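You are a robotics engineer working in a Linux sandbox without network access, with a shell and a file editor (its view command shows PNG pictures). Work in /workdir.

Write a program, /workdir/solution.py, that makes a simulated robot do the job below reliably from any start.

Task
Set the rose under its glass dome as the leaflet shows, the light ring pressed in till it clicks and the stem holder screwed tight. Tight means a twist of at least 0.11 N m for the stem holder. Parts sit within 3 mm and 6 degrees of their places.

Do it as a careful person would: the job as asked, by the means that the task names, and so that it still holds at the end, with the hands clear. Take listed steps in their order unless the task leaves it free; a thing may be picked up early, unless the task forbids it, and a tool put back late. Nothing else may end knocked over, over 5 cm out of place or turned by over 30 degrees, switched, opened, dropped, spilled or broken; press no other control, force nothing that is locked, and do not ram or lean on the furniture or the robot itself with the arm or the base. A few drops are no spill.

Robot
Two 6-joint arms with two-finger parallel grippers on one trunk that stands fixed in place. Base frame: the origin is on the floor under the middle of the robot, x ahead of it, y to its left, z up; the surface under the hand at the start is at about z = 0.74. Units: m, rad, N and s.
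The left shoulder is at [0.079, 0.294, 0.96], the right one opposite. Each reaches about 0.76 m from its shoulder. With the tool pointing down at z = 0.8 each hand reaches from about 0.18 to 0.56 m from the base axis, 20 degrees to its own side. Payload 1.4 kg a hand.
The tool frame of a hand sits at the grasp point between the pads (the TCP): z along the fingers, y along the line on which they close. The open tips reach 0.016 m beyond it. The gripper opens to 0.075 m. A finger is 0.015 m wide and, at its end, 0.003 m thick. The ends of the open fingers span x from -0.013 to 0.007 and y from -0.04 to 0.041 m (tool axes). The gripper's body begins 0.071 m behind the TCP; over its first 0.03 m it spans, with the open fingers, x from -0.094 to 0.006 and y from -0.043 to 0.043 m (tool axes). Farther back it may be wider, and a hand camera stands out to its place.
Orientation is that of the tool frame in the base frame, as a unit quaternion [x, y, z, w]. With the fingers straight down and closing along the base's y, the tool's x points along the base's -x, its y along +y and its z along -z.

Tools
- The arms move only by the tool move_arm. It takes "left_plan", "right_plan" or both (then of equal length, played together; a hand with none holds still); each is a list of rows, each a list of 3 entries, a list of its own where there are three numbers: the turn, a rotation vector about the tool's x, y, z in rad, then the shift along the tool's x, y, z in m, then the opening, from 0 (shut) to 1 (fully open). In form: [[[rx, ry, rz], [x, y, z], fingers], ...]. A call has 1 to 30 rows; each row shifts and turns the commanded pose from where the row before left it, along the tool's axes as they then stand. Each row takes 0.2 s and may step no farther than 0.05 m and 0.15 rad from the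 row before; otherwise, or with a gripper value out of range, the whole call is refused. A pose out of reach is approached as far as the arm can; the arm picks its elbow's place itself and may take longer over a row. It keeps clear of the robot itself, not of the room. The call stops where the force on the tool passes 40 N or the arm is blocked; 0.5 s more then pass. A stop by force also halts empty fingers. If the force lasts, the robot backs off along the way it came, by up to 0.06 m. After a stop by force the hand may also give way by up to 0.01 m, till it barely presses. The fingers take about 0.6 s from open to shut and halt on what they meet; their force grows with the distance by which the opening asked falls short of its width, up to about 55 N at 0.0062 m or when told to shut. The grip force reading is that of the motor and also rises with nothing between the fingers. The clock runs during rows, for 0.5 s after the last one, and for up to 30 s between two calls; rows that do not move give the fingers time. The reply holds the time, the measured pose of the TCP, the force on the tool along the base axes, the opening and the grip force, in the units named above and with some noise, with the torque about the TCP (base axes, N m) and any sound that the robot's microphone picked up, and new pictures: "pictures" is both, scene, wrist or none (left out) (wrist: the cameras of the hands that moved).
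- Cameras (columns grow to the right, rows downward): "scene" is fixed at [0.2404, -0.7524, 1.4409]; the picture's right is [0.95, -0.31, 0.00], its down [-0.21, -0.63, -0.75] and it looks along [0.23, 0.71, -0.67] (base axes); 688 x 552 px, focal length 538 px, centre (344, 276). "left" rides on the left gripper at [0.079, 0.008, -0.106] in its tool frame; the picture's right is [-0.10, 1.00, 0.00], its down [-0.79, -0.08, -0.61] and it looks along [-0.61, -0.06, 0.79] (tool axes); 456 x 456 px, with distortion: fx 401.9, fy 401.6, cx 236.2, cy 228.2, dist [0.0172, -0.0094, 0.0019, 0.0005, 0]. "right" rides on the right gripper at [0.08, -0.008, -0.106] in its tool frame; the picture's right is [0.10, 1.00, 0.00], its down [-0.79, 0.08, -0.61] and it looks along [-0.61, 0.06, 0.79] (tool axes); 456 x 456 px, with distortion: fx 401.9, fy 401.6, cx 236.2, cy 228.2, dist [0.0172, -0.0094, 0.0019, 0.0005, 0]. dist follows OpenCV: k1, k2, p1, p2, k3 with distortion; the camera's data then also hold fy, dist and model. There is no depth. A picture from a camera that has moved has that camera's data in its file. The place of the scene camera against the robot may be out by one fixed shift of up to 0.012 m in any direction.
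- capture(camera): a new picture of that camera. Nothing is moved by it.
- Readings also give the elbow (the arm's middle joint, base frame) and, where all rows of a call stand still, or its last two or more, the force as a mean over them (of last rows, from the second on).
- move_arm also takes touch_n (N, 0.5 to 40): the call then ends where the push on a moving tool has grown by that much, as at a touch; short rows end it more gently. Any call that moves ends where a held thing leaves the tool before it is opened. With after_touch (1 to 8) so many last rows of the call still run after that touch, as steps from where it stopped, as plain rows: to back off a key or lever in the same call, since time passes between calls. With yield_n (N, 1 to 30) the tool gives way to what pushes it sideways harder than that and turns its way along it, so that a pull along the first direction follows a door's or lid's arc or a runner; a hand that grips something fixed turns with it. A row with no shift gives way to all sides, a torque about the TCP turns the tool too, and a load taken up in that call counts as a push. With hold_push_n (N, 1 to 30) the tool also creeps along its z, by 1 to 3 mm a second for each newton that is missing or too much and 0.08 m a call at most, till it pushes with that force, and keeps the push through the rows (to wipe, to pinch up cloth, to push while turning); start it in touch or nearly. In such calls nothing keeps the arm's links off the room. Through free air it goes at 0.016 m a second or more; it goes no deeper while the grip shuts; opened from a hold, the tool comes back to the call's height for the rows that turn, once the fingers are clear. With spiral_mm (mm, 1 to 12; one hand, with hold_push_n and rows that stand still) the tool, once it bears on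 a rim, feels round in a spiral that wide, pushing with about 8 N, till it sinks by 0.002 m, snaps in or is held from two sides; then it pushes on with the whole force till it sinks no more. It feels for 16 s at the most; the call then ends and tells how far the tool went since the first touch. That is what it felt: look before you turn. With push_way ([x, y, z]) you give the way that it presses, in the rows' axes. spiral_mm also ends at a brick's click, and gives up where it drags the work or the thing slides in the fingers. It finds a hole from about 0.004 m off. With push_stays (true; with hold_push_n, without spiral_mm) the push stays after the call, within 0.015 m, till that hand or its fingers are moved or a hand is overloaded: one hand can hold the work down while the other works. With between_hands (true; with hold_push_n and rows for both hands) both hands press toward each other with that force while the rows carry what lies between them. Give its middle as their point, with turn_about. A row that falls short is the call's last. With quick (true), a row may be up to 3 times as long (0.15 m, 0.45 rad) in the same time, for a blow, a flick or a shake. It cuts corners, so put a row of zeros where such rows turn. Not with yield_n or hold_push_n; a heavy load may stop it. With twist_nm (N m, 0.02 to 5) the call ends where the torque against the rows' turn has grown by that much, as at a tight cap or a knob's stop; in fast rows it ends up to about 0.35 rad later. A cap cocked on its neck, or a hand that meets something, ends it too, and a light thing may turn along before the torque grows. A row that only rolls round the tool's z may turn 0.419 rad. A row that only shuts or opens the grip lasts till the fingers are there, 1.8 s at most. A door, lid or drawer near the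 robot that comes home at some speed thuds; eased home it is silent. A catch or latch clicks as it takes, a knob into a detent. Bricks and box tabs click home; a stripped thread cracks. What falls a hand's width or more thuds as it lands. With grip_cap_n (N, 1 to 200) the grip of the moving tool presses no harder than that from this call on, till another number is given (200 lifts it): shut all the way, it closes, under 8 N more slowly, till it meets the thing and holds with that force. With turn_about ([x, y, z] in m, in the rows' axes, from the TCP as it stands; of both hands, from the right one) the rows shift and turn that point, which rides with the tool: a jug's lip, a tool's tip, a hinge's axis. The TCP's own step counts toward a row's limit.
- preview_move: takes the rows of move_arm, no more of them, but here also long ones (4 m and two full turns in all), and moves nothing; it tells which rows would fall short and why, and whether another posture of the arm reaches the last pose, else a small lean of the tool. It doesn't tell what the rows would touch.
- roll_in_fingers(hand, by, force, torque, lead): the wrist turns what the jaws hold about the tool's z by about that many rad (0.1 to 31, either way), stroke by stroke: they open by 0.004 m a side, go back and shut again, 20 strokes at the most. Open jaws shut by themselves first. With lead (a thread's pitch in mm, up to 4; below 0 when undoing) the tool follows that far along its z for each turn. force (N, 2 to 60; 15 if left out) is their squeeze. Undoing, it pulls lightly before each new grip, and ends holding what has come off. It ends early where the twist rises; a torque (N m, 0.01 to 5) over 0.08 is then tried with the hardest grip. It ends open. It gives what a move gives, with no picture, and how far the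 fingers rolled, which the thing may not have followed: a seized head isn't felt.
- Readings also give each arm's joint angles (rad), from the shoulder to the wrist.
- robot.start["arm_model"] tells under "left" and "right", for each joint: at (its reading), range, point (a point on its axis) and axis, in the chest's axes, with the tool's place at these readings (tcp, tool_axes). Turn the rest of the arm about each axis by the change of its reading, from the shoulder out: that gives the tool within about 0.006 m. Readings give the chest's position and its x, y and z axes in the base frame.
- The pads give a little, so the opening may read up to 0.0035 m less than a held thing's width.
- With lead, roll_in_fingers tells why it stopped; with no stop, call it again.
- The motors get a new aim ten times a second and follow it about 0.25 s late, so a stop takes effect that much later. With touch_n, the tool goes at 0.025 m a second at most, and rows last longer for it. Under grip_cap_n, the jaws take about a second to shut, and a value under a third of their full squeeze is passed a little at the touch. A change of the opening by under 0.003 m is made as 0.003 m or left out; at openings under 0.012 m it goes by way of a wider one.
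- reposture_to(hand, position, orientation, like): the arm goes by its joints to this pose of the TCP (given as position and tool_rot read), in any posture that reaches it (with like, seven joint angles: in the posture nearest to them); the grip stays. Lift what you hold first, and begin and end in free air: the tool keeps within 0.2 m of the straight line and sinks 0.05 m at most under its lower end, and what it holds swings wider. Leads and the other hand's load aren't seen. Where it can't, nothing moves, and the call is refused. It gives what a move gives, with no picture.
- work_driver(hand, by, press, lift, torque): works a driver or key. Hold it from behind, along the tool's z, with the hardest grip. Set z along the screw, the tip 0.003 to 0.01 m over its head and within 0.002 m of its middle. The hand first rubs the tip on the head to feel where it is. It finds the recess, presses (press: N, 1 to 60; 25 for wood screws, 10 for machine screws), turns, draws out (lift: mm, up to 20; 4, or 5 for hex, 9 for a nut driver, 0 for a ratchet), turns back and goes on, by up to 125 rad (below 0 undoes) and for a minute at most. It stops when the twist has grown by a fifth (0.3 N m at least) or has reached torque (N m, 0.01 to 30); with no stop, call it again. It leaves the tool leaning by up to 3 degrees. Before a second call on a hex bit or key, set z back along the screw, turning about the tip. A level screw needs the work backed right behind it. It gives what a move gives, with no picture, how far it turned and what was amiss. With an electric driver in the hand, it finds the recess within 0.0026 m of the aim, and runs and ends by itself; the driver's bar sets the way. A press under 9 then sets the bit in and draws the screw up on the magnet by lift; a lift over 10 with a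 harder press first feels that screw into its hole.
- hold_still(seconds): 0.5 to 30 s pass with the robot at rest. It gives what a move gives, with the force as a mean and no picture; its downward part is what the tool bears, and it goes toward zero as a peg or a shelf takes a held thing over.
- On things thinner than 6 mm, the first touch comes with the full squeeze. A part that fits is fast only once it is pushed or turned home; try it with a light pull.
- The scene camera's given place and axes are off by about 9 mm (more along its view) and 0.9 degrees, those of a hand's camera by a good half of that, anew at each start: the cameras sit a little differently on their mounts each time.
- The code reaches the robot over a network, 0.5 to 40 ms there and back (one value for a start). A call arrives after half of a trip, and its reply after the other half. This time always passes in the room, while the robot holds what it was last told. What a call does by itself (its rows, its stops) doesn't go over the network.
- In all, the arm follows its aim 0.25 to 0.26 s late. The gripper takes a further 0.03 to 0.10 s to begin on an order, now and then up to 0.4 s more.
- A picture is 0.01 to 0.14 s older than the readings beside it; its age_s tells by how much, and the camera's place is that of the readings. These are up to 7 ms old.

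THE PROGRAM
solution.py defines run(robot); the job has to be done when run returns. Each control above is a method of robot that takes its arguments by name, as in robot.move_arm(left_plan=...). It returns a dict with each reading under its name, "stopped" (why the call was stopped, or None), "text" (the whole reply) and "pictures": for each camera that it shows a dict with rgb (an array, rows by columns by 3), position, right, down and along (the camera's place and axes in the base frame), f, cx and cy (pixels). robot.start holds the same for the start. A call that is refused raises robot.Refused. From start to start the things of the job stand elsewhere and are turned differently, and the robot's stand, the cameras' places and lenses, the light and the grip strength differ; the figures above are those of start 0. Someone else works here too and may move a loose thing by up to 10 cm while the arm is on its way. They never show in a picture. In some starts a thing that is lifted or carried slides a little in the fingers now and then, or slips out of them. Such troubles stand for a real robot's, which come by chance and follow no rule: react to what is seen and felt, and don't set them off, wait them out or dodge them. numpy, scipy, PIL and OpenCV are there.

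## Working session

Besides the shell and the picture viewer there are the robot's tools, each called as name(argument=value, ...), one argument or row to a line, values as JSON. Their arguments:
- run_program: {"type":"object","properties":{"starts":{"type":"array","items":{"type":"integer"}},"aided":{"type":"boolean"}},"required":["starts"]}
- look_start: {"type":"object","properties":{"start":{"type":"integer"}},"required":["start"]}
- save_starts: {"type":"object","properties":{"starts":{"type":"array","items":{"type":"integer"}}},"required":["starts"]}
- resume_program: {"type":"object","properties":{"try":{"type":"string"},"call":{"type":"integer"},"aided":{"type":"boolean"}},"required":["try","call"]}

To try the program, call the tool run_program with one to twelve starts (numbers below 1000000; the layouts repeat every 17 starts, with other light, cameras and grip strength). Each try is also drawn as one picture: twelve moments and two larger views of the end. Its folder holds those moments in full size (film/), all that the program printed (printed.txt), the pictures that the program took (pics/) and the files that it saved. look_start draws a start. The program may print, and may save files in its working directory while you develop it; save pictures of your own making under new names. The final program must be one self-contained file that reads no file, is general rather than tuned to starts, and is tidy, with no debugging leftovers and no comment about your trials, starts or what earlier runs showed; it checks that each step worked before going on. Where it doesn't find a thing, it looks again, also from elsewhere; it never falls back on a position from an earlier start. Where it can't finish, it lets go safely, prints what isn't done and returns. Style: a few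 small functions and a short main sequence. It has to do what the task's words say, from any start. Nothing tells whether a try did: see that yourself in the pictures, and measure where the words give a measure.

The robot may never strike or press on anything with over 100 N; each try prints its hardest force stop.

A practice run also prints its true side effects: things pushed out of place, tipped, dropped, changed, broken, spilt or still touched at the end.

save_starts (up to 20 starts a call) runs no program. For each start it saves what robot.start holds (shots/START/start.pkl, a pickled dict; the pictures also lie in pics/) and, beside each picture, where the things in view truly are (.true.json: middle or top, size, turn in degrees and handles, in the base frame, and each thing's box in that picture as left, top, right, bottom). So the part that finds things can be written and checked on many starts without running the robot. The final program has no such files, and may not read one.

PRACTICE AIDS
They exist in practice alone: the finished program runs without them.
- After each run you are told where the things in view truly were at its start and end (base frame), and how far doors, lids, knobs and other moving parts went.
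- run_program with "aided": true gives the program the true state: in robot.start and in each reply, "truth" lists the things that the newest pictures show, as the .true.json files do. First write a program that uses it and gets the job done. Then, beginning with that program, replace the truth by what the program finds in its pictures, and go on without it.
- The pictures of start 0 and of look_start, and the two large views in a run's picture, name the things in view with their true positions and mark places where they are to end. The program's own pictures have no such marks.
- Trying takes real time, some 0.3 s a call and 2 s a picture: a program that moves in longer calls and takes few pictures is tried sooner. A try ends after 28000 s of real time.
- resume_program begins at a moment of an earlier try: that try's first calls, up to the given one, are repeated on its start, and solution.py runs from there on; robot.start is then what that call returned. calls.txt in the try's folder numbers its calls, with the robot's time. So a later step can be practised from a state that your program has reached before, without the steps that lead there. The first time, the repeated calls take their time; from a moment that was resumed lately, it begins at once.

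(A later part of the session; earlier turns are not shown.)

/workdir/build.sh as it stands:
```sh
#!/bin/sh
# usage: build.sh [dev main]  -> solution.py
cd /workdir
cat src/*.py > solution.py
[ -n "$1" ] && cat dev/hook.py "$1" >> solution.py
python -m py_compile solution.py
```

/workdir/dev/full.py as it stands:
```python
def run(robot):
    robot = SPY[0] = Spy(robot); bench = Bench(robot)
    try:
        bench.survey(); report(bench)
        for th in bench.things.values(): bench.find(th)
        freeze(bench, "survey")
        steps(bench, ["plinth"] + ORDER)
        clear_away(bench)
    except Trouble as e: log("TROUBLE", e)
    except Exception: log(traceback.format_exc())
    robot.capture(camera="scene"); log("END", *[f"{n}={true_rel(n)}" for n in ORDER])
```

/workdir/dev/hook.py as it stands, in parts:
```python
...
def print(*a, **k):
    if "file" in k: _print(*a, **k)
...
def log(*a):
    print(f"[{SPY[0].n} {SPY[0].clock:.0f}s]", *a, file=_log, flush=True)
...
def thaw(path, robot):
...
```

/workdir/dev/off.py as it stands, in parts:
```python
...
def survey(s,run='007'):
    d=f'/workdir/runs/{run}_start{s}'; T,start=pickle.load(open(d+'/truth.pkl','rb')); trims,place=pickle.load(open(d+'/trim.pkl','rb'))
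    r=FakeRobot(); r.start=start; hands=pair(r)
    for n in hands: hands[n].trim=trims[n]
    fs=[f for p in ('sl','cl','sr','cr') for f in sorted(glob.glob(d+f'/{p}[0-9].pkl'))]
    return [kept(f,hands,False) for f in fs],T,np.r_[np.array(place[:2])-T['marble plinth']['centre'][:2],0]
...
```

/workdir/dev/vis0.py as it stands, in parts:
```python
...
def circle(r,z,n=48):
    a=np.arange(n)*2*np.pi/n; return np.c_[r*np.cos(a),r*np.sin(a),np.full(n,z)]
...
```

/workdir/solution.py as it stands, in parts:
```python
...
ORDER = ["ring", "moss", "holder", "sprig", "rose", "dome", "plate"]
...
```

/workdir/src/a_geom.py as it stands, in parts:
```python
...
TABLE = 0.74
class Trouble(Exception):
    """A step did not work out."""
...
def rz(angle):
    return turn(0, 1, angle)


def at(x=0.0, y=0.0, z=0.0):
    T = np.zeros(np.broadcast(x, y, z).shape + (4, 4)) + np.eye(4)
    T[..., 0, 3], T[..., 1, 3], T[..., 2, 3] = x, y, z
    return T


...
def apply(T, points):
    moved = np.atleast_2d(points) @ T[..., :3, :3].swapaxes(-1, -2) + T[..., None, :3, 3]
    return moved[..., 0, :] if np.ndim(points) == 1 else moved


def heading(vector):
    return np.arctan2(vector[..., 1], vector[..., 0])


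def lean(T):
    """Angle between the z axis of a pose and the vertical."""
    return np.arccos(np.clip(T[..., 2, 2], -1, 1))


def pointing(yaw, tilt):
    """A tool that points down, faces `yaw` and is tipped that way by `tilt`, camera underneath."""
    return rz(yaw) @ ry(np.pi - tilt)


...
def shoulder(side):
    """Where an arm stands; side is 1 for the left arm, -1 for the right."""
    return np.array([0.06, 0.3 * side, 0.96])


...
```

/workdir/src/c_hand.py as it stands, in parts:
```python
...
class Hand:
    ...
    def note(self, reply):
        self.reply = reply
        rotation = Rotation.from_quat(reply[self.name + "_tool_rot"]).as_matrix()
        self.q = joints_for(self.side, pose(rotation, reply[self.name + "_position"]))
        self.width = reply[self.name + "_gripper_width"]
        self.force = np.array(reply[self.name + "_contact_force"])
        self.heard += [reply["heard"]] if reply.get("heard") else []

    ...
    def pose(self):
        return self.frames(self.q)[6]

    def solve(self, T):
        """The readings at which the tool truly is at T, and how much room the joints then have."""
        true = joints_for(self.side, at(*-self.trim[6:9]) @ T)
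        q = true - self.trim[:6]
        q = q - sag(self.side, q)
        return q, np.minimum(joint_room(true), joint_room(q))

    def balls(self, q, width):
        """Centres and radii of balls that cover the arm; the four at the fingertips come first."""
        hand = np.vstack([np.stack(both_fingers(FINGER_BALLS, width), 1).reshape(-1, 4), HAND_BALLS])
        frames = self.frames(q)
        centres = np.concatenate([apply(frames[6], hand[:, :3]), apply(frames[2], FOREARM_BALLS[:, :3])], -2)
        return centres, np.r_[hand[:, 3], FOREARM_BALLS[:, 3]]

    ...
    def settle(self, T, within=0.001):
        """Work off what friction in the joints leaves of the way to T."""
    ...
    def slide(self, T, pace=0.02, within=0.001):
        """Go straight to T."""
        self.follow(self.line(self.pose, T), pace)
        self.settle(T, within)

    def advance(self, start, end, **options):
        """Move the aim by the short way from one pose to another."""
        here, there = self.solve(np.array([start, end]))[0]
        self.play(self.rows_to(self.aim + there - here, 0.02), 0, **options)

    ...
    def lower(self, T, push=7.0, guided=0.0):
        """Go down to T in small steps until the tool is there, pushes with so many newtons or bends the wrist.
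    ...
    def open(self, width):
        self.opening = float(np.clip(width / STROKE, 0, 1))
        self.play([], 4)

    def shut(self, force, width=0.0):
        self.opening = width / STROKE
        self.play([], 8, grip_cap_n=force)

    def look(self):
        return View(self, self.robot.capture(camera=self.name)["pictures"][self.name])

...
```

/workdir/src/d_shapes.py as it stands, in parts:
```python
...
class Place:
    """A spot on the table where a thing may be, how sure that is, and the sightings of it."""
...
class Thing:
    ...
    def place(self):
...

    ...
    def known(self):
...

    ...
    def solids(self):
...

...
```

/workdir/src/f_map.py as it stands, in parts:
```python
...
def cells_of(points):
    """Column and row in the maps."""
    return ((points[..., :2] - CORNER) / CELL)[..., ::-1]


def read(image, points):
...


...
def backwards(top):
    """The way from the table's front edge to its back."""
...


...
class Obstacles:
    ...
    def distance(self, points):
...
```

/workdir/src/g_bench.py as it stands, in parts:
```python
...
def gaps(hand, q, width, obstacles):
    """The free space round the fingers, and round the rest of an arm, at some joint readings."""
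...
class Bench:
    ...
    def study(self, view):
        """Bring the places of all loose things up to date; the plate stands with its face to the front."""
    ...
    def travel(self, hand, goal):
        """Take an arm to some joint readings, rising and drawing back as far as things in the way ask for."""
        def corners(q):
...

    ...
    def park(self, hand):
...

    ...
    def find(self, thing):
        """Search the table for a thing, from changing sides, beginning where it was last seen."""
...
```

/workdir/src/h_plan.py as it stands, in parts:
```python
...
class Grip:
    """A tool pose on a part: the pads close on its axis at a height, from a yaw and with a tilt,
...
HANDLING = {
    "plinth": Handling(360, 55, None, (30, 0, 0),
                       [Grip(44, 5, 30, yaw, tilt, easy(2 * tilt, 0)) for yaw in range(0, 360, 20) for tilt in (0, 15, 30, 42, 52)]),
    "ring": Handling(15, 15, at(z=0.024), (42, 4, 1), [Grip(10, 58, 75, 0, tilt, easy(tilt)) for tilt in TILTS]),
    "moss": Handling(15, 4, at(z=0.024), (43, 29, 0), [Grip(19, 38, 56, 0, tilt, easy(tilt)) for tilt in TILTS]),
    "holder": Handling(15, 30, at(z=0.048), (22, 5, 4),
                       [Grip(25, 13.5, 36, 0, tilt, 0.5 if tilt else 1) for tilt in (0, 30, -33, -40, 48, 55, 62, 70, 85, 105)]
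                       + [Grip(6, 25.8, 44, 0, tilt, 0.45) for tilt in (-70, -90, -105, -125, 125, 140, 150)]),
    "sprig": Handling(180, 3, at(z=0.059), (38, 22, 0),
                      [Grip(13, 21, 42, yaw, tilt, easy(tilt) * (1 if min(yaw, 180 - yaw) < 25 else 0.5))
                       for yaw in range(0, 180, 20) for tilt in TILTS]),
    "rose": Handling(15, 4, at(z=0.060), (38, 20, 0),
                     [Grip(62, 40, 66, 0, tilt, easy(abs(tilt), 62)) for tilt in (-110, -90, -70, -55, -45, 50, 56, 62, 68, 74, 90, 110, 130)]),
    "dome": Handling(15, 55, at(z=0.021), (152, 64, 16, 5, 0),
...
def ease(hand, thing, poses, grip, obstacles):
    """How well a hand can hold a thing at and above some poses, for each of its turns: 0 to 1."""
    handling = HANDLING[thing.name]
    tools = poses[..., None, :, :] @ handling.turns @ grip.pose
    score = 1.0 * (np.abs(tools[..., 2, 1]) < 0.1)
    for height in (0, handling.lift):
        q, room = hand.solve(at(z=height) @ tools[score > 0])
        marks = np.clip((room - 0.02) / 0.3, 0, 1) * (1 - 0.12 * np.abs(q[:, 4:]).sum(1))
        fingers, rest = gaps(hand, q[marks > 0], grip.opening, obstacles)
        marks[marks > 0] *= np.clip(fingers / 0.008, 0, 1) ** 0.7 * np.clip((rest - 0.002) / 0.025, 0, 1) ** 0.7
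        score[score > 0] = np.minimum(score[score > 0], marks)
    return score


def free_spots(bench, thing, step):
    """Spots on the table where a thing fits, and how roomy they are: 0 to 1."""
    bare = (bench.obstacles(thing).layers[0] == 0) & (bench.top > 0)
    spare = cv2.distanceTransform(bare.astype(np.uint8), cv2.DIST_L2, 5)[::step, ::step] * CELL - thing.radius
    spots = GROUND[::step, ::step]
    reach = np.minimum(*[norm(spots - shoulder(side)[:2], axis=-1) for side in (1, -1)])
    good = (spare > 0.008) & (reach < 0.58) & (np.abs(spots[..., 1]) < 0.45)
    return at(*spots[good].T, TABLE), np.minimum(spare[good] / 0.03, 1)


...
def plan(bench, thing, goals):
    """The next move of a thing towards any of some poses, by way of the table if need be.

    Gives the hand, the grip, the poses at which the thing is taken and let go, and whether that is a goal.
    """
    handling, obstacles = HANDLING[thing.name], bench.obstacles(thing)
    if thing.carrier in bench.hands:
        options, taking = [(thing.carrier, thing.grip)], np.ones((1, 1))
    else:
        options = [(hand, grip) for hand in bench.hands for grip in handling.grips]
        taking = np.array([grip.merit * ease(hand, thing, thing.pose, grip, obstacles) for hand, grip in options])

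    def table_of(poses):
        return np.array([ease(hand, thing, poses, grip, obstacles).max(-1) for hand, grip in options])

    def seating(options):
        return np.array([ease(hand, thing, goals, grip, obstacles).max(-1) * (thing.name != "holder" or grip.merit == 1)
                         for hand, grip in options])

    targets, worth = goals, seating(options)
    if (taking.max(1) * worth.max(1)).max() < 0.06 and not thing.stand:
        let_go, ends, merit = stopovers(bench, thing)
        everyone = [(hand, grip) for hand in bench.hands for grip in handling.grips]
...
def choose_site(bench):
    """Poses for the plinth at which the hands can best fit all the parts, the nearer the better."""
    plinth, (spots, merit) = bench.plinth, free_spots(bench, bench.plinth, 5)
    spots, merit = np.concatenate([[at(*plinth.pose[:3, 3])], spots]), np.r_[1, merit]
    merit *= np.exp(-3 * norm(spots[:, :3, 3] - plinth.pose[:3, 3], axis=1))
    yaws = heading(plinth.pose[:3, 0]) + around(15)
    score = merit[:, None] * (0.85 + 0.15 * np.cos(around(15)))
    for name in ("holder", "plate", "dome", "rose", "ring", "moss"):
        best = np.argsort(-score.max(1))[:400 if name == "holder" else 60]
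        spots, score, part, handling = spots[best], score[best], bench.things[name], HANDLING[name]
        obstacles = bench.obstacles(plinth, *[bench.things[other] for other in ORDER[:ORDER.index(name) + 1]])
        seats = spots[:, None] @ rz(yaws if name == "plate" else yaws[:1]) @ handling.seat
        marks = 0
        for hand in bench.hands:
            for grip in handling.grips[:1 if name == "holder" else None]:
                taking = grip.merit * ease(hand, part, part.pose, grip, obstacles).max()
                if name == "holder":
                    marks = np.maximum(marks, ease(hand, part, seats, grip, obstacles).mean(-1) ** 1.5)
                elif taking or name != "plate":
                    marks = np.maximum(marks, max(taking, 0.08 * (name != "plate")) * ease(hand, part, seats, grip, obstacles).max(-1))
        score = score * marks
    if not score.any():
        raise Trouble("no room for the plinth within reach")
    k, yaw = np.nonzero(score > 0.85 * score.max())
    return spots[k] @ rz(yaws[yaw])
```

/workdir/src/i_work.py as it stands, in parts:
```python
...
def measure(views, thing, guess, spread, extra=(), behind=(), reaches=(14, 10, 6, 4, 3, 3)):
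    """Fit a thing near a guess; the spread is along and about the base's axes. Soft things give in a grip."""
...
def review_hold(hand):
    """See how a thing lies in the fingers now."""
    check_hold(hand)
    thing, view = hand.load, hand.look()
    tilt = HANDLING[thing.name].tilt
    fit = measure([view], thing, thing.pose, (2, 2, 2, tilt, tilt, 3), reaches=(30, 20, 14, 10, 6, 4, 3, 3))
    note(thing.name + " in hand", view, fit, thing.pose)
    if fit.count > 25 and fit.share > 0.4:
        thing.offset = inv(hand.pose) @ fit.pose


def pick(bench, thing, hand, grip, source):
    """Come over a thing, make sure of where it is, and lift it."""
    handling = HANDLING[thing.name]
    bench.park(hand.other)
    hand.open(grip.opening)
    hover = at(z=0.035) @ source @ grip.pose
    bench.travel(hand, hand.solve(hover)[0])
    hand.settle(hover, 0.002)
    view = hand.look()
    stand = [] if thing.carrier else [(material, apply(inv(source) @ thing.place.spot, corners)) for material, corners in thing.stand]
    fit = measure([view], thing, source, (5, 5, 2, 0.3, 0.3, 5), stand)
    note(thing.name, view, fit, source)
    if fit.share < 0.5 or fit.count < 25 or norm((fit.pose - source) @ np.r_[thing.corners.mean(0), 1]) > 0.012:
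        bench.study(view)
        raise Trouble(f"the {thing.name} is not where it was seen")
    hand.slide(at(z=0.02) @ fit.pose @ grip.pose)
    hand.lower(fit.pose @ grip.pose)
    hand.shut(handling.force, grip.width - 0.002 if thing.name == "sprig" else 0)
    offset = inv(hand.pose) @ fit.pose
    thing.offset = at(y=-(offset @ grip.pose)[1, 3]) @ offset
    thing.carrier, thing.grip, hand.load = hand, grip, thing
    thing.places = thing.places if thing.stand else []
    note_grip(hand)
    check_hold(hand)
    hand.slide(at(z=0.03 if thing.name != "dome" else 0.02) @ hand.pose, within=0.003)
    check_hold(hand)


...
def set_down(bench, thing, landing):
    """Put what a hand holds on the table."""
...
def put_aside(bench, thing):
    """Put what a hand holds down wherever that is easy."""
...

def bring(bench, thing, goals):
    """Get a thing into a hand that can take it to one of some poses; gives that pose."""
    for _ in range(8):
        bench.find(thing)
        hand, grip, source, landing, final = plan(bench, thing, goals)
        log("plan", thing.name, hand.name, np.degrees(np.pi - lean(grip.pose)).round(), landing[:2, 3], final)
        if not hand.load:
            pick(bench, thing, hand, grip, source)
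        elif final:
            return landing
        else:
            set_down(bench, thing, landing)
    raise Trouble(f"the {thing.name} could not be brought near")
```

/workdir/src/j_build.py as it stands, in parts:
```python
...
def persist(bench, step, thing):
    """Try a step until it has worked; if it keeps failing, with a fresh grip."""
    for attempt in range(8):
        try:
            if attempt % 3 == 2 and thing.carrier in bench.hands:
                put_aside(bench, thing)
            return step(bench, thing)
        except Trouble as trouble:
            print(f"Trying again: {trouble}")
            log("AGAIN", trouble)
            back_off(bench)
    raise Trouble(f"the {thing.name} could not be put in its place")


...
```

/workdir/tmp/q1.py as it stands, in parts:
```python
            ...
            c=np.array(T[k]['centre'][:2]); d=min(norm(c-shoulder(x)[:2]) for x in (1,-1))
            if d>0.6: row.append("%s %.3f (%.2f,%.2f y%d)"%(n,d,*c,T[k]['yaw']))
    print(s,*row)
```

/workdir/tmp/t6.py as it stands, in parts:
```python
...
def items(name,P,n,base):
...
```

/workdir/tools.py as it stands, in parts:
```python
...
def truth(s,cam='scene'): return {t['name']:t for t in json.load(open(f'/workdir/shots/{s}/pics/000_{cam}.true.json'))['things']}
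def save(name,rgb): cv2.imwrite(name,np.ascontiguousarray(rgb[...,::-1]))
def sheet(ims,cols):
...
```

```bash
cd /workdir; cat > sub.py <<'E'
def sub(path, old, new):
    path='/workdir/'+path; s=open(path).read(); assert s.count(old)==1,(path,old,s.count(old)); open(path,'w').write(s.replace(old,new))
def between(path, a, b, new):
    path='/workdir/'+path; s=open(path).read(); i=s.index(a); j=s.index(b,i) if b else len(s); open(path,'w').write(s[:i]+new+s[j:])
E
python - <<'E'
from sub import *
sub('src/h_plan.py','''for tilt in (-70, -90, -105, -125, 125, 140, 150)]),''','''for tilt in (-70, -90, -105, -125, 125, 140, 150)]
                       + [Grip(6, 25.8, 46, 0, 140, 0.15, roll=roll) for roll in (-30, 30)]
                       + [Grip(17, 34, 50, 0, tilt, 0.15, 3, roll) for tilt in (95, 110) for roll in (-90, 90)]),''')
sub('src/h_plan.py','''    score = 1.0 * (np.abs(tools[..., 2, 1]) < 0.1)
''','''    score = level = np.maximum(1 - 3.5 * np.abs(tools[..., 2, 1]), 0)
''')
between('src/h_plan.py','    score = level = ','def free_spots','''    score = np.maximum(1 - 3.5 * np.abs(tools[..., 2, 1]), 0)
    for height in (0, handling.lift):
        q, room = hand.solve(at(z=height) @ tools[score > 0])
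        marks = np.clip((room - 0.02) / 0.3, 0, 1) * (1 - 0.12 * np.abs(q[:, 4:]).sum(1))
        fingers, rest = gaps(hand, q[marks > 0], grip.opening, obstacles)
        fingers += 0.01 * (thing.name == "plate")  # its grips clear the dome by less than the map can tell
        marks[marks > 0] *= np.clip(fingers / 0.008, 0, 1) ** 0.7 * np.clip((rest - 0.002) / 0.025, 0, 1) ** 0.7
        score[score > 0] = np.minimum(score[score > 0], marks)
    return score


''')
sub('src/h_plan.py','''    Gives the hand, the grip, the poses at which the thing is taken and let go, and whether that is a goal.
''','''    Gives the hand, the grip, the poses at which the thing is taken and let go, and whether that is a goal;
    nothing if no grip reaches the thing.
''')
sub('src/h_plan.py','''for hand, grip in options])

    def table_of(poses):
        return np.array([ease(hand, thing, poses, grip, obstacles).max(-1) for hand, grip in options])
''','''for hand, grip in options])
        if taking.max() < 0.01:
            return None
''')
between('src/i_work.py','def bring(',None,'''def draw_nearer(bench, thing):
    """Set the shut fingertips, held flat, on a thing that no grip reaches, and slide it towards the arm."""
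    hand = min(bench.hands, key=lambda hand: norm(shoulder(hand.side) - thing.pose[:3, 3]))
    body, obstacles = thing.solids()[0], bench.obstacles(thing)
    inward = heading(shoulder(hand.side) - body.mean(0))
    tools = at(*body[:, :2].mean(0), body[:, 2].max()) @ pointing(inward + np.pi, 1.06) @ rz([-1.5, 1.5]) @ at(-0.002, 0, -0.013)
    q, room = hand.solve(tools)
    ease_of_reach = np.minimum(room, 10 * gaps(hand, q, 0, obstacles)[1])
    if ease_of_reach.max() < 0.02:
        raise Trouble(f"the {thing.name} is out of reach")
    ways = np.array([(np.cos(a), np.sin(a), 0) for a in inward + radians([0, -15, 15, -30, 30, -45, 45])])
    swept = thing.corners[::5] @ thing.pose[:3, :3].T + thing.pose[:3, 3] + ways[:, None, None] * [[[0.025]], [[0.05]], [[0.075]]]
    way = ways[np.minimum(obstacles.distance(swept).min((1, 2)), 0.012).argmax()]
    touch = tools[ease_of_reach.argmax()]
    bench.park(hand.other)
    hand.open(0)
    bench.travel(hand, hand.solve(at(z=0.03) @ touch)[0])
    hand.settle(at(z=0.03) @ touch, 0.002)
    touch = at(*(locate(bench, hand, thing, thing.pose) - thing.pose)[:3, 3]) @ touch
    hand.lower(at(z=-0.008) @ touch, 2.5)
    start = hand.pose
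    for k in range(15):
        hand.advance(at(*0.005 * k * way) @ start, at(*0.005 * (k + 1) * way) @ start)
    hand.slide(at(z=0.035) @ hand.pose, within=0.004)
    thing.last_seen, thing.places = at(*0.07 * way) @ thing.pose, []


def bring(bench, thing, goals):
    """Get a thing into a hand that can take it to one of some poses; gives that pose."""
    for _ in range(10):
        bench.find(thing)
        move = plan(bench, thing, goals)
        if not move:
            draw_nearer(bench, thing)
            continue
        hand, grip, source, landing, final = move
        log("plan", thing.name, hand.name, HANDLING[thing.name].grips.index(grip), np.degrees(np.pi - lean(grip.pose)).round(), landing[:2, 3], final)
        if not hand.load:
            pick(bench, thing, hand, grip, source)
        elif final:
            return landing
        else:
            set_down(bench, thing, landing)
    raise Trouble(f"the {thing.name} could not be brought near")
''')
between('src/i_work.py','def pick(','    hand.shut(','''def locate(bench, hand, thing, guess):
    """Make sure of where a thing lies, with the camera of the hand that is over it."""
    view = hand.look()
    stand = [] if thing.carrier else [(material, apply(inv(guess) @ thing.place.spot, corners)) for material, corners in thing.stand]
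    fit = measure([view], thing, guess, (5, 5, 2, 0.3, 0.3, 5), stand)
    note(thing.name, view, fit, guess)
    if fit.share < 0.5 or fit.count < 25 or norm((fit.pose - guess) @ np.r_[thing.corners.mean(0), 1]) > 0.012:
        bench.study(view)
        raise Trouble(f"the {thing.name} is not where it was seen")
    return fit.pose


def pick(bench, thing, hand, grip, source):
    """Come over a thing, make sure of where it is, and lift it."""
    handling = HANDLING[thing.name]
    bench.park(hand.other)
    hand.open(grip.opening)
    hover = at(z=0.035) @ source @ grip.pose
    bench.travel(hand, hand.solve(hover)[0])
    hand.settle(hover, 0.002)
    source = locate(bench, hand, thing, source)
    hand.slide(at(z=0.02) @ source @ grip.pose)
    hand.lower(source @ grip.pose)
''')
sub('src/i_work.py','offset = inv(hand.pose) @ fit.pose\n    thing.offset = at(y','offset = inv(hand.pose) @ source\n    thing.offset = at(y')
E
cat tmp/p9.py | head -30; ./build.sh dev/full.py
```

```text
exec(open('/workdir/dev/off.py').read())
for s in range(12):
    b=thaw(f'/workdir/runs/010_start{s}/survey.bench',None); pl=b.things['plate']
    if pl.place.spot[:2,1]@backwards(b.top)<0: pl.place.spot=pl.place.spot@rz(np.pi)
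    O=b.obstacles(*[b.things[n] for n in ORDER],b.plinth)
    print(s,[(np.array([ease(h,pl,pl.pose,g,O).max() for g in HANDLING['plate'].grips])*100).round().astype(int).tolist() for h in b.hands],end=' ')
    try:
        G,sc=choose_site(b); h,g,src,land,fin=plan(b,b.plinth,G)
        print(len(G),'%.4f'%sc,h.name,fin,'to',land[:2,3],np.degrees(heading(-land[:3,1])).round(),'move',mm(inv(b.plinth.pose)@land).round()[[0,1,5]])
    except Trouble as e: print(e)
```

```bash
cd /workdir; cat > tmp/q6.py <<'E'
exec(open('/workdir/dev/off.py').read())
def simulate(b):
    out=[]; pl=b.things['plate']
    if pl.place.spot[:2,1]@backwards(b.top)<0: pl.place.spot=pl.place.spot@rz(np.pi)
    for n in ['plinth']+ORDER:
        th=b.things[n]; t0=time.time(); txt=n[:3]+':'
        if not th.known: out.append(txt+'unknown'); continue
        try:
            goals=choose_site(b) if n=='plinth' else b.plinth.pose[None]@HANDLING[n].seat
            for k in range(5):
                m=plan(b,th,goals)
                if not m:
                    txt+='DRAG,'; h=min(b.hands,key=lambda h:norm(shoulder(h.side)-th.pose[:3,3])); w=(shoulder(h.side)-th.pose[:3,3])[:2]; th.place.spot=at(*.07*w/norm(w))@th.place.spot; continue
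                h,g,src,land,fin=m; e=ease(h,th,src,g,b.obstacles(th))[0]
                txt+='%s%d(%d)'%(h.name[0],HANDLING[n].grips.index(g),e*10)
                if fin and n!='plinth': th.carrier,th.offset=b.plinth,inv(b.plinth.pose)@land; break
                rest=min(th.rests,key=lambda r:abs(lean(r[0])-lean(land)))
                if n=='holder' and lean(land)<1: rest=th.rests[1]
                th.places=[Place(at(*apply(land,inv(rest[0])[:3,3]))@rz(heading(land[:3,2] if rest[0][2,2]<.5 else land[:3,0])),rest,100)]
                if fin: txt+='%.2f,%.2f'%tuple(land[:2,3]); break
        except Trouble as e: txt+=str(e)
        out.append(txt)
    return out
for p in sys.argv[1:]:
    t=time.time(); print(p.split('/')[-2][4:],*simulate(thaw(p,None)),'%.0fs'%(time.time()-t),flush=True)
E
python tmp/q6.py runs/010_start{0,1,2,3,4,5}/survey.bench > tmp/o1 2>&1 & python tmp/q6.py runs/010_start{6,7,8,9,10,11}/survey.bench > tmp/o2 2>&1; wait; cat tmp/o1 tmp/o2
```

```text
start0 pli:l20(8)0.49,0.18 rin:l2(9) mos:l1(9) hol:r7(4)l0(9) spr:l55(1) ros:r10(0) dom:r5(9) pla:r1(6) 10s
start1 pli:r50(9)0.41,-0.12 rin:r2(9) mos:r2(9) hol:l9(8)l7(5)r0(9) spr:r5(8) ros:DRAG,DRAG,DRAG,r12(0)l7(8) dom:r3(9) pla:r0(9) 12s
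start2 pli:r25(6)0.45,-0.09 rin:r2(9) mos:l3(9) hol:l14(9)l7(6)r0(9) spr:r10(9) ros:r0(8)l9(9) dom:r3(9) pla:r3(6) 13s
start3 pli:l30(8)0.45,0.12 rin:l1(9) mos:l4(9) hol:l21(8)l7(5)l0(9) spr:l9(8) ros:r8(9) dom:r3(9) pla:r1(7) 11s
start4 pli:l16(7)0.43,0.28 rin:l4(8) mos:l1(9) hol:l10(5)r7(4)l0(9) spr:l10(9) ros:l8(6) dom:l5(9) pla:r0(2) 11s
start5 pli:l36(8)0.47,0.06 rin:l4(9) mos:l2(9) hol:l9(8)l7(6)l0(9) spr:r67(9) ros:r7(8) dom:r3(9) pla:r1(6) 13s
start6 pli:l0(9)0.38,0.22 rin:l3(9) mos:l1(8) hol:l14(9)l7(5)l0(9) spr:l66(9) ros:l12(9)l9(8) dom:r4(9) pla:r1(4) 12s
start7 pli:r2(9)0.36,0.06 rin:l3(9) mos:l2(9) hol:r9(9)l7(4)r0(9) spr:l65(9) ros:r8(8) dom:r3(9) pla:r1(5) 11s
start8 pli:l35(8)0.49,0.24 rin:l1(9) mos:l1(8) hol:l7(2)l0(9) spr:l9(8) ros:l9(9) dom:l5(9) pla:r1(7) 7s
start9 pli:l0(8)0.45,0.08 rin:r4(9) mos:r6(5) hol:l9(9)r7(5)l0(9) spr:l10(9) ros:r7(0) dom:r3(9) pla:r1(6) 11s
start10 pli:l68(9)l5(7)0.32,0.33 rin:l0(9) mos:l2(9) hol:l7(4)l0(9) spr:l10(9) ros:l9(0) dom:l3(9) pla:r1(7) 7s
start11 pli:l85(8)0.49,0.14 rin:l1(9) mos:l1(9) hol:l7(5)l0(9) spr:l68(9) ros:l0(9)l7(8) dom:l4(9) pla:r2(5) 7s
```

```bash
cd /workdir; cat > tmp/q7.py <<'E'
exec(open('/workdir/dev/off.py').read())
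for s in range(17):
    T=truth(s)['rose head']; c=np.array(T['centre'][:2]); print(s,c,'axis',(T['yaw']-90+180)%360-180,*['%s d%.2f rel%d'%('lr'[k],norm(c-shoulder(x)[:2]),(T['yaw']-90-np.degrees(heading(c-shoulder(x)[:2]))+180)%360-180) for k,x in enumerate((1,-1))])
b=thaw('/workdir/runs/010_start1/survey.bench',None); th=b.things['rose']; ob=b.obstacles(th)
for h in b.hands:
  for tilt in (-130,-110,-90,-70,-55,-45,50,62,74,90,110,130):
    row=[]
    for roll in (0,-25,25):
        g=Grip(62,40,58,0,tilt,roll=roll); T=th.pose@HANDLING['rose'].turns@g.pose; q,room=h.solve(T); f,r=gaps(h,q,.058,ob)
        ok=(np.abs(T[:,2,1])<.55)&(room>.02)
        if ok.any(): k=np.flatnonzero(ok)[room[ok].argmax()]; row.append('roll%d slant%.2f room%.2f f%.0f r%.0f'%(roll,T[k,2,1],room[k],f[k]*1e3,r[k]*1e3))
    if row: print(h.name[0],tilt,*row)
E
python tmp/q7.py
```

```text
0 [ 0.37 -0.41] axis -51.0 l d0.78 rel15 r d0.33 rel-31
1 [ 0.62 -0.28] axis -10.0 l d0.80 rel35 r d0.56 rel-12
2 [ 0.26 -0.13] axis 133.0 l d0.47 rel-161 r d0.26 rel92
3 [ 0.3  -0.13] axis 1.0 l d0.49 rel61 r d0.30 rel-34
4 [0.34 0.2 ] axis -10.0 l d0.30 rel9 r d0.57 rel-70
5 [ 0.26 -0.3 ] axis -68.0 l d0.64 rel3 r d0.20 rel-66
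6 [0.6  0.06] axis -51.0 l d0.59 rel-27 r d0.65 rel-84
7 [ 0.32 -0.11] axis -62.0 l d0.48 rel-4 r d0.32 rel-98
8 [0.33 0.09] axis -32.0 l d0.34 rel5 r d0.47 rel-87
9 [ 0.52 -0.17] axis 87.0 l d0.66 rel132 r d0.48 rel71
10 [ 0.46 -0.02] axis -107.0 l d0.51 rel-67 r d0.48 rel-141
11 [0.26 0.19] axis 160.0 l d0.23 rel-171 r d0.53 rel91
12 [ 0.38 -0.1 ] axis -80.0 l d0.51 rel-29 r d0.38 rel-111
13 [ 0.3  -0.14] axis 91.0 l d0.50 rel152 r d0.29 rel57
14 [0.31 0.21] axis 114.0 l d0.27 rel132 r d0.57 rel50
15 [ 0.31 -0.25] axis -166.0 l d0.61 rel-100 r d0.25 rel-176
16 [ 0.32 -0.14] axis -170.0 l d0.52 rel-110 r d0.30 rel159
r 110 roll0 slant0.50 room0.19 f5 r-19 roll-25 slant0.54 room0.33 f4 r-12 roll25 slant0.37 room0.16 f9 r-19
r 130 roll0 slant0.50 room0.97 f5 r-19 roll-25 slant0.45 room1.00 f7 r-19 roll25 slant0.50 room0.95 f5 r-19
```

```bash
cd /workdir; cat > tmp/q8.py <<'E'
exec(open('/workdir/dev/off.py').read())
ims=[]
for p in ('010_start1/survey','025_start1/holder'):
    b=thaw(f'/workdir/runs/{p}.bench',None); th=b.things['rose']; ob=b.obstacles(th); h=b.hands[1]
    im=cv2.applyColorMap(np.clip((ob.layers[0]-TABLE)*1200,0,255).astype(np.uint8),cv2.COLORMAP_JET)[...,::-1].copy()
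    for tilt in (110,130):
        g=Grip(62,40,58,0,tilt); T=th.pose@HANDLING['rose'].turns@g.pose; k=np.argmin(np.abs(T[:,2,1])+T[:,2,2]); q,room=h.solve(T[k]); c,r=h.balls(q,.058); d=ob.distance(c)-r
        print(tilt,room,d.min(),c[d.argmin()])
    for x in c: cv2.circle(im,tuple(cells_of(x).astype(int)),1,(255,255,255),-1)
    for n,t in b.things.items():
        if t.known: print(n,t.pose[:2,3],end=' ')
    ims.append(cv2.resize(im[20:300,50:450][::-1,::-1],None,fx=1.5,fy=1.5))
save('/workdir/tmp/a.png',sheet(ims,2))
E
python tmp/q8.py
```

```text
110 -0.2806253189347234 -0.019 [ 0.51 -0.27  0.85]
130 0.8242827202195808 -0.019 [ 0.49 -0.26  0.8 ]
plinth [ 0.36 -0.12] dome [ 0.51 -0.29] ring [0.34 0.07] moss [ 0.55 -0.12] sprig [ 0.57 -0.05] rose [ 0.58 -0.27] holder [0.45 0.05] plate [ 0.51 -0.42] rose block [ 0.4  -0.25] 110 -0.2806253189347234 -0.019 [ 0.51 -0.27  0.85]
130 0.8268862590475401 -0.019 [ 0.49 -0.26  0.8 ]
plinth [ 0.39 -0.1 ] dome [ 0.51 -0.29] ring [ 0.39 -0.1 ] moss [ 0.39 -0.1 ] sprig [ 0.57 -0.05] rose [ 0.58 -0.27] holder [ 0.39 -0.1 ] plate [ 0.51 -0.42] rose block [ 0.4  -0.25] 
```

```bash
cd /workdir; python - <<'E'
from sub import *
sub('src/h_plan.py','''    score = np.maximum(1 - 3.5 * np.abs(tools[..., 2, 1]), 0)
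''','''    score = np.maximum(1 - np.abs(tools[..., 2, 1]) * (1.8 if thing.name == "rose" else 3.5), 0)
''')
sub('src/h_plan.py','Grip(62, 40, 66, 0,','Grip(62, 40, 62, 0,')
sub('src/h_plan.py','''def free_spots(''','''def access(bench, thing, *without):
    """How well a thing could be taken with the best grip, if some others were out of the way."""
    obstacles = bench.obstacles(thing, *without)
    return max(grip.merit * ease(hand, thing, thing.pose, grip, obstacles).max()
               for hand in bench.hands for grip in HANDLING[thing.name].grips)


def free_spots(''')
sub('src/h_plan.py','''    Gives the hand, the grip, the poses at which the thing is taken and let go, and whether that is a goal;
    nothing if no grip reaches the thing.
''','''    Gives the hand, the grip, the poses at which the thing is taken and let go, and whether that is a goal.
''')
sub('src/h_plan.py','''        if taking.max() < 0.01:
            return None
''','')
sub('src/i_work.py','''def bring(''','''def make_reachable(bench, thing):
    """Move the part that keeps the hands from a thing, or else the thing itself."""
    loose = [other for other in bench.known(thing) if other.name in ORDER[:-1] and not other.carrier and access(bench, other) > 0.02]
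    blocker = max(loose, key=lambda other: access(bench, thing, other), default=None)
    if not blocker or access(bench, thing, blocker) < 0.03:
        return draw_nearer(bench, thing)
    spots, merit = free_spots(bench, blocker, 5)
    for other, distance in ((thing, 0.25), (bench.plinth, 0.22)):
        merit *= np.minimum(norm(spots[:, :3, 3] - other.pose[:3, 3], axis=1) / distance, 1) ** 3
    best = np.argsort(norm(spots[:, :3, 3] - blocker.pose[:3, 3], axis=1) - merit)[:15]
    set_down(bench, blocker, bring(bench, blocker, spots[best] @ inv(blocker.place.spot[:3, :3]) @ blocker.pose))


def bring('''.replace("spots[best] @ inv(blocker.place.spot[:3, :3]) @ blocker.pose","spots[best] @ pose(blocker.place.spot[:3, :3], (0, 0, 0)) @ blocker.place.rest[0]"))
sub('src/i_work.py','''        move = plan(bench, thing, goals)
        if not move:
            draw_nearer(bench, thing)
            continue
        hand, grip, source, landing, final = move
''','''        if thing.carrier not in bench.hands and access(bench, thing) < 0.02:
            log("unreachable", thing.name)
            make_reachable(bench, thing)
            continue
        hand, grip, source, landing, final = plan(bench, thing, goals)
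''')
sub('src/j_build.py','''            if attempt % 3 == 2 and thing.carrier in bench.hands:
                put_aside(bench, thing)
''','''            for hand in bench.hands:
                if hand.load and (hand.load is not thing or attempt % 3 == 2):
                    put_aside(bench, hand.load)
''')
E
./build.sh dev/full.py
```

```text
(no output)
```

run_program(
  starts=[0,1,2,3],
  aided=true,
)

```text
start 0: the program ran to its end; ended at 1448 s after 1025 calls; force stops 0; side effects: none; picture: runs/026_start0/film.png
truly, at the start (base frame, m): marble plinth middle [0.549, 0.172, 0.767], turned -1.0 degrees; moss cushion middle [0.33, 0.075, 0.752], turned -122.0 degrees; leaf sprig middle [0.703, 0.024, 0.747], turned 29.0 degrees; rose head middle [0.373, -0.41, 0.761], turned 39.0 degrees; glass dome middle [0.55, -0.227, 0.822], turned -82.0 degrees; name plate middle [0.489, -0.361, 0.765], turned -55.0 degrees; light ring middle [0.354, -0.076, 0.746], turned 141.0 degrees; stem holder middle [0.429, 0.016, 0.751], turned 149.0 degrees; rose block middle [0.4, -0.195, 0.755], turned -90.0 degrees; plate block middle [0.489, -0.361, 0.75], turned -55.0 degrees
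truly, at the end (base frame, m): marble plinth middle [0.498, 0.184, 0.767], turned -59.0 degrees; moss cushion middle [0.499, 0.183, 0.776], turned -89.0 degrees; leaf sprig middle [0.573, 0.026, 0.747], turned 26.0 degrees; rose head middle [0.373, -0.41, 0.761], turned 39.0 degrees; glass dome middle [0.55, -0.227, 0.822], turned -82.0 degrees; name plate middle [0.489, -0.361, 0.765], turned -55.0 degrees; light ring middle [0.498, 0.184, 0.771], turned -173.0 degrees; stem holder middle [0.498, 0.184, 0.805], turned -38.0 degrees; copper boiler middle [0.39, -0.545, 0.786], turned -90.0 degrees; rose block middle [0.4, -0.195, 0.755], turned -90.0 degrees; plate block middle [0.489, -0.361, 0.75], turned -55.0 degrees; stove sleeve middle [0.37, -0.665, 0.762], turned -90.0 degrees; onion head middle [0.505, -0.5, 0.77], turned -90.0 degrees

start 1: the program ran to its end; ended at 1232 s after 904 calls; force stops 0; side effects: none; picture: runs/026_start1/film.png
truly, at the start (base frame, m): marble plinth middle [0.369, -0.117, 0.767], turned 165.0 degrees; moss cushion middle [0.549, -0.124, 0.752], turned -170.0 degrees; leaf sprig middle [0.574, -0.048, 0.747], turned -25.0 degrees; rose head middle [0.622, -0.276, 0.761], turned 80.0 degrees; glass dome middle [0.509, -0.284, 0.822], turned -85.0 degrees; name plate middle [0.514, -0.418, 0.765], turned -91.0 degrees; light ring middle [0.351, 0.072, 0.746], turned 137.0 degrees; stem holder middle [0.447, 0.038, 0.751], turned -113.0 degrees; rose block middle [0.4, -0.245, 0.755], turned -90.0 degrees; plate block middle [0.514, -0.418, 0.75], turned -91.0 degrees; onion head middle [0.505, -0.55, 0.77], turned -90.0 degrees; copper boiler middle [0.39, -0.595, 0.786], turned -90.0 degrees
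truly, at the end (base frame, m): marble plinth middle [0.394, -0.1, 0.767], turned -119.0 degrees; leaf sprig middle [0.587, -0.047, 0.747], turned -34.0 degrees; rose head middle [0.622, -0.276, 0.761], turned 80.0 degrees; glass dome middle [0.509, -0.284, 0.822], turned -85.0 degrees; name plate middle [0.514, -0.418, 0.765], turned -91.0 degrees; rose block middle [0.4, -0.245, 0.755], turned -90.0 degrees; copper boiler middle [0.39, -0.595, 0.786], turned -90.0 degrees; plate block middle [0.514, -0.418, 0.75], turned -91.0 degrees; onion head middle [0.505, -0.55, 0.77], turned -90.0 degrees

start 2: the program ran to its end; ended at 1139 s after 876 calls; force stops 0; side effects: none; picture: runs/026_start2/film.png
truly, at the start (base frame, m): marble plinth middle [0.475, -0.01, 0.767], turned -169.0 degrees; moss cushion middle [0.576, 0.12, 0.752], turned 46.0 degrees; leaf sprig middle [0.321, -0.043, 0.747], turned 179.0 degrees; rose head middle [0.257, -0.131, 0.761], turned -137.0 degrees; glass dome middle [0.493, -0.265, 0.822], turned -68.0 degrees; name plate middle [0.282, -0.292, 0.765], turned -80.0 degrees; light ring middle [0.348, 0.132, 0.746], turned 41.0 degrees; stem holder middle [0.588, 0.192, 0.751], turned -32.0 degrees; rose block middle [0.35, -0.195, 0.755], turned -90.0 degrees; plate block middle [0.282, -0.292, 0.75], turned -80.0 degrees; onion head middle [0.455, -0.5, 0.77], turned -90.0 degrees; leaflet middle [0.678, -0.19, 0.873], turned -93.0 degrees; copper boiler middle [0.34, -0.545, 0.786], turned -90.0 degrees; petal column middle [0.45, -0.6, 0.768], turned -90.0 degrees
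truly, at the end (base frame, m): marble plinth middle [0.454, -0.086, 0.767], turned -67.0 degrees; moss cushion middle [0.454, -0.087, 0.776], turned 21.0 degrees; leaf sprig middle [0.325, -0.022, 0.747], turned -150.0 degrees; rose head middle [0.257, -0.131, 0.761], turned -137.0 degrees; glass dome middle [0.422, -0.33, 0.822], turned -68.0 degrees; name plate middle [0.282, -0.292, 0.765], turned -80.0 degrees; light ring middle [0.454, -0.086, 0.771], turned 4.0 degrees; stem holder middle [0.454, -0.086, 0.805], turned -173.0 degrees; plate block middle [0.282, -0.292, 0.75], turned -80.0 degrees; copper boiler middle [0.34, -0.545, 0.786], turned -90.0 degrees; rose block middle [0.35, -0.195, 0.755], turned -90.0 degrees; onion head middle [0.455, -0.5, 0.77], turned -90.0 degrees; petal column middle [0.45, -0.6, 0.768], turned -90.0 degrees

start 3: the program ran to its end; ended at 1171 s after 892 calls; force stops 0; side effects: none; picture: runs/026_start3/film.png
truly, at the start (base frame, m): marble plinth middle [0.495, 0.104, 0.767], turned 143.0 degrees; moss cushion middle [0.638, 0.248, 0.752], turned -58.0 degrees; leaf sprig middle [0.503, 0.287, 0.747], turned -142.0 degrees; rose head middle [0.304, -0.126, 0.761], turned 91.0 degrees; glass dome middle [0.52, -0.247, 0.822], turned 80.0 degrees; name plate middle [0.524, -0.123, 0.765], turned -67.0 degrees; light ring middle [0.387, 0.262, 0.746], turned 91.0 degrees; stem holder middle [0.713, 0.231, 0.751], turned -67.0 degrees; rose block middle [0.4, -0.045, 0.755], turned -90.0 degrees; plate block middle [0.524, -0.123, 0.75], turned -67.0 degrees
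truly, at the end (base frame, m): marble plinth middle [0.455, 0.117, 0.767], turned -98.0 degrees; moss cushion middle [0.455, 0.116, 0.776], turned -80.0 degrees; leaf sprig middle [0.325, 0.217, 0.747], turned -180.0 degrees; rose head middle [0.304, -0.126, 0.761], turned 91.0 degrees; glass dome middle [0.52, -0.247, 0.822], turned 80.0 degrees; name plate middle [0.524, -0.123, 0.765], turned -67.0 degrees; light ring middle [0.455, 0.117, 0.771], turned 78.0 degrees; stem holder middle [0.455, 0.117, 0.805], turned -90.0 degrees; copper boiler middle [0.39, -0.395, 0.786], turned -90.0 degrees; stove sleeve middle [0.37, -0.515, 0.762], turned -90.0 degrees; petal column middle [0.5, -0.45, 0.768], turned -90.0 degrees
```

```bash
cd /workdir; ./s 026 150; grep -a "sprig" runs/026_start2/log.txt | head -20 | sed 's/[][]//g' | tr -s ' ' | cut -c1-150
```

```text
== 026_start0
164 306s !! move_arm stopped in row 4 left hand: the held thing left the tool; the commanded pose is now the measured one {} 
164 306s AGAIN stopped in row 4 left hand: the held thing left the tool; the commanded pose is now the measured one
195 357s !! move_arm stopped in row 5 left hand: the held thing left the tool; the commanded pose is now the measured one {} 
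195 357s AGAIN stopped in row 5 left hand: the held thing left the tool; the commanded pose is now the measured one
404 614s !! move_arm stopped in row 14 right hand: the held thing left the tool; the commanded pose is now the measured one {} 
404 614s AGAIN stopped in row 14 right hand: the held thing left the tool; the commanded pose is now the measured one
825 1202s AGAIN the sprig is not where it should be
899 1309s !! move_arm stopped in row 5 left hand: the held thing left the tool; the commanded pose is now the measured one {} 
899 1309s AGAIN stopped in row 5 left hand: the held thing left the tool; the commanded pose is now the measured one
922 1332s !! move_arm stopped in row 3 left hand: the held thing left the tool; the commanded pose is now the measured one {} 
922 1332s AGAIN stopped in row 3 left hand: the held thing left the tool; the commanded pose is now the measured one
944 1356s !! move_arm stopped in row 6 left hand: the held thing left the tool; the commanded pose is now the measured one {} 
944 1356s AGAIN stopped in row 6 left hand: the held thing left the tool; the commanded pose is now the measured one
967 1380s !! move_arm stopped in row 5 left hand: the held thing left the tool; the commanded pose is now the measured one {} 
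967 1380s AGAIN stopped in row 5 left hand: the held thing left the tool; the commanded pose is now the measured one
994 1408s !! move_arm stopped in row 4 left hand: the held thing left the tool; the commanded pose is now the measured one {} 
994 1408s AGAIN stopped in row 4 left hand: the held thing left the tool; the commanded pose is now the measured one
1017 1432s !! move_arm stopped in row 3 left hand: the held thing left the tool; the commanded pose is now the measured one {} 
1017 1432s AGAIN stopped in row 3 left hand: the held thing left the tool; the commanded pose is now the measured one
1020 1436s TROUBLE the sprig could not be put in its place
1025 1448s END ring=-00 y246 t0 z24-37 moss=10 y330 t0 z24-48 holder=-00 y21 t0 z48-82 sprig=174-17 y85 t0 z0-15 rose=445-413 y98 t90 z0-43 dome=379-1
== 026_start1
692 1000s !! move_arm stopped in row 4 right hand: the held thing left the tool; the commanded pose is now the measured one {} 
692 1000s AGAIN stopped in row 4 right hand: the held thing left the tool; the commanded pose is now the measured one
727 1033s !! move_arm stopped in row 3 right hand: the held thing left the tool; the commanded pose is now the measured one {} 
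727 1033s AGAIN stopped in row 3 right hand: the held thing left the tool; the commanded pose is now the measured one
762 1068s !! move_arm stopped in row 4 right hand: the held thing left the tool; the commanded pose is now the measured one {} 
762 1068s AGAIN stopped in row 4 right hand: the held thing left the tool; the commanded pose is now the measured one
771 1079s AGAIN the sprig is not where it was seen
807 1128s !! move_arm stopped in row 4 left hand: the held thing left the tool; the commanded pose is now the measured one {} 
807 1128s AGAIN stopped in row 4 left hand: the held thing left the tool; the commanded pose is now the measured one
837 1158s !! move_arm stopped in row 5 left hand: the held thing left the tool; the commanded pose is now the measured one {} 
837 1158s AGAIN stopped in row 5 left hand: the held thing left the tool; the commanded pose is now the measured one
868 1188s !! move_arm stopped in row 4 left hand: the held thing left the tool; the commanded pose is now the measured one {} 
868 1188s AGAIN stopped in row 4 left hand: the held thing left the tool; the commanded pose is now the measured one
896 1216s !! move_arm stopped in row 4 left hand: the held thing left the tool; the commanded pose is now the measured one {} 
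896 1216s AGAIN stopped in row 4 left hand: the held thing left the tool; the commanded pose is now the measured one
900 1221s TROUBLE the sprig could not be put in its place
904 1232s END ring=00 y246 t0 z24-37 moss=-1-0 y313 t0 z24-48 holder=00 y359 t0 z48-82 sprig=-140143 y85 t0 z0-15 rose=43285 y199 t90 z0-43 dome=10519
== 026_start2
662 889s !! move_arm stopped in row 5 right hand: the held thing left the tool; the commanded pose is now the measured one {} 
662 889s AGAIN stopped in row 5 right hand: the held thing left the tool; the commanded pose is now the measured one
684 911s !! move_arm stopped in row 5 right hand: the held thing left the tool; the commanded pose is now the measured one {} 
684 911s AGAIN stopped in row 5 right hand: the held thing left the tool; the commanded pose is now the measured one
706 934s !! move_arm stopped in row 3 right hand: the held thing left the tool; the commanded pose is now the measured one {} 
706 934s AGAIN stopped in row 3 right hand: the held thing left the tool; the commanded pose is now the measured one
727 955s !! move_arm stopped in row 3 right hand: the held thing left the tool; the commanded pose is now the measured one {} 
727 955s AGAIN stopped in row 3 right hand: the held thing left the tool; the commanded pose is now the measured one
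751 980s !! move_arm stopped in row 6 right hand: the held thing left the tool; the commanded pose is now the measured one {} 
751 980s AGAIN stopped in row 6 right hand: the held thing left the tool; the commanded pose is now the measured one
772 1002s !! move_arm stopped in row 5 right hand: the held thing left the tool; the commanded pose is now the measured one {} 
772 1002s AGAIN stopped in row 5 right hand: the held thing left the tool; the commanded pose is now the measured one
794 1025s !! move_arm stopped in row 3 right hand: the held thing left the tool; the commanded pose is now the measured one {} 
794 1025s AGAIN stopped in row 3 right hand: the held thing left the tool; the commanded pose is now the measured one
848 1095s AGAIN the sprig did not go in
850 1098s !! move_arm stopped in row 5 right hand: the held thing left the tool; the commanded pose is now the measured one {} 
850 1098s TROUBLE the sprig could not be put in its place
851 1099s !! move_arm stopped in row 2 right hand: the held thing left the tool; the commanded pose is now the measured one {} 
876 1139s END ring=-00 y71 t0 z24-37 moss=1-0 y88 t0 z24-48 holder=-00 y254 t0 z48-82 sprig=-109-94 y277 t0 z0-15 rose=-36-199 y290 t90 z0-43 dome=212
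== 026_start3
682 935s !! move_arm stopped in row 5 left hand: the held thing left the tool; the commanded pose is now the measured one {} 
682 935s AGAIN stopped in row 5 left hand: the held thing left the tool; the commanded pose is now the measured one
704 957s !! move_arm stopped in row 3 left hand: the held thing left the tool; the commanded pose is now the measured one {} 
704 957s AGAIN stopped in row 3 left hand: the held thing left the tool; the commanded pose is now the measured one
726 980s !! move_arm stopped in row 4 left hand: the held thing left the tool; the commanded pose is now the measured one {} 
726 980s AGAIN stopped in row 4 left hand: the held thing left the tool; the commanded pose is now the measured one
751 1005s !! move_arm stopped in row 3 left hand: the held thing left the tool; the commanded pose is now the measured one {} 
751 1005s AGAIN stopped in row 3 left hand: the held thing left the tool; the commanded pose is now the measured one
775 1029s !! move_arm stopped in row 4 left hand: the held thing left the tool; the commanded pose is now the measured one {} 
775 1029s AGAIN stopped in row 4 left hand: the held thing left the tool; the commanded pose is now the measured one
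801 1055s !! move_arm stopped in row 4 left hand: the held thing left the tool; the commanded pose is now the measured one {} 
801 1055s AGAIN stopped in row 4 left hand: the held thing left the tool; the commanded pose is now the measured one
826 1081s !! move_arm stopped in row 6 left hand: the held thing left the tool; the commanded pose is now the measured one {} 
826 1081s AGAIN stopped in row 6 left hand: the held thing left the tool; the commanded pose is now the measured one
864 1130s AGAIN the sprig is not where it should be
866 1133s TROUBLE the sprig could not be put in its place
892 1172s END ring=-00 y176 t0 z24-37 moss=10 y18 t0 z24-48 holder=-00 y8 t0 z48-82 sprig=-81-143 y278 t0 z0-15 rose=262-116 y189 t90 z0-43 dome=35111
79 171s plinth:-2,-1(300/0) dome:66,61(300/0) ring:-1,2(202/0) moss:0,0(300/0) sprig:-3,0(300/0) rose:-3,2(116/26) holder:-1,0(233/0) plate:-5,0(187/0
637 862s plan sprig right 10 15.0 0.45 -0.09 True
645 874s v645 r sprig: -0.1 6.3 -0.1 -0.1 -0. -0.5 n=206 s=0.98 w=1.00
665 893s plan sprig right 10 15.0 0.45 -0.09 True
671 900s v671 r sprig: -0.6 6.3 -1.2 -0.1 0.1 2.6 n=208 s=0.97 w=1.00
687 915s plan sprig right 10 15.0 0.45 -0.09 True
692 921s v692 r sprig: -0.3 6. -0.9 -0.1 -0. 3.8 n=205 s=0.98 w=1.00
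709 938s plan sprig right 10 15.0 0.45 -0.09 True
713 943s v713 r sprig: 0.2 4.6 -1.1 -0.1 0. 7. n=202 s=0.96 w=1.00
730 960s plan sprig right 10 15.0 0.45 -0.09 True
735 965s v735 r sprig: 3.7 -3.9 -0.5 -0.1 -0.1 11.1 n=202 s=0.99 w=0.97
754 984s plan sprig right 10 15.0 0.45 -0.09 True
758 989s v758 r sprig: 3.8 -2.7 -0.7 -0.1 -0. 15.6 n=195 s=0.95 w=0.99
775 1006s plan sprig right 10 15.0 0.45 -0.09 True
780 1012s v780 r sprig: 3.6 -2.2 -0.8 -0. 0. 17.1 n=204 s=0.98 w=1.00
797 1029s plan sprig right 10 15.0 0.45 -0.09 True
801 1036s v801 r sprig: 2.8 -1.6 -0.4 -0. 0. 21.5 n=202 s=0.97 w=1.00
816 1058s grip sprig w 19.4 F 1.7 off 0.2 0. -1.1 -0.2 -0. -0.1
817 1060s plan sprig right 10 15.0 0.45 -0.09 True
821 1068s v821 r sprig in hand: 1.8 -1.3 -1. -0. 0. 1.4 n=114 s=0.75 w=0.70
```

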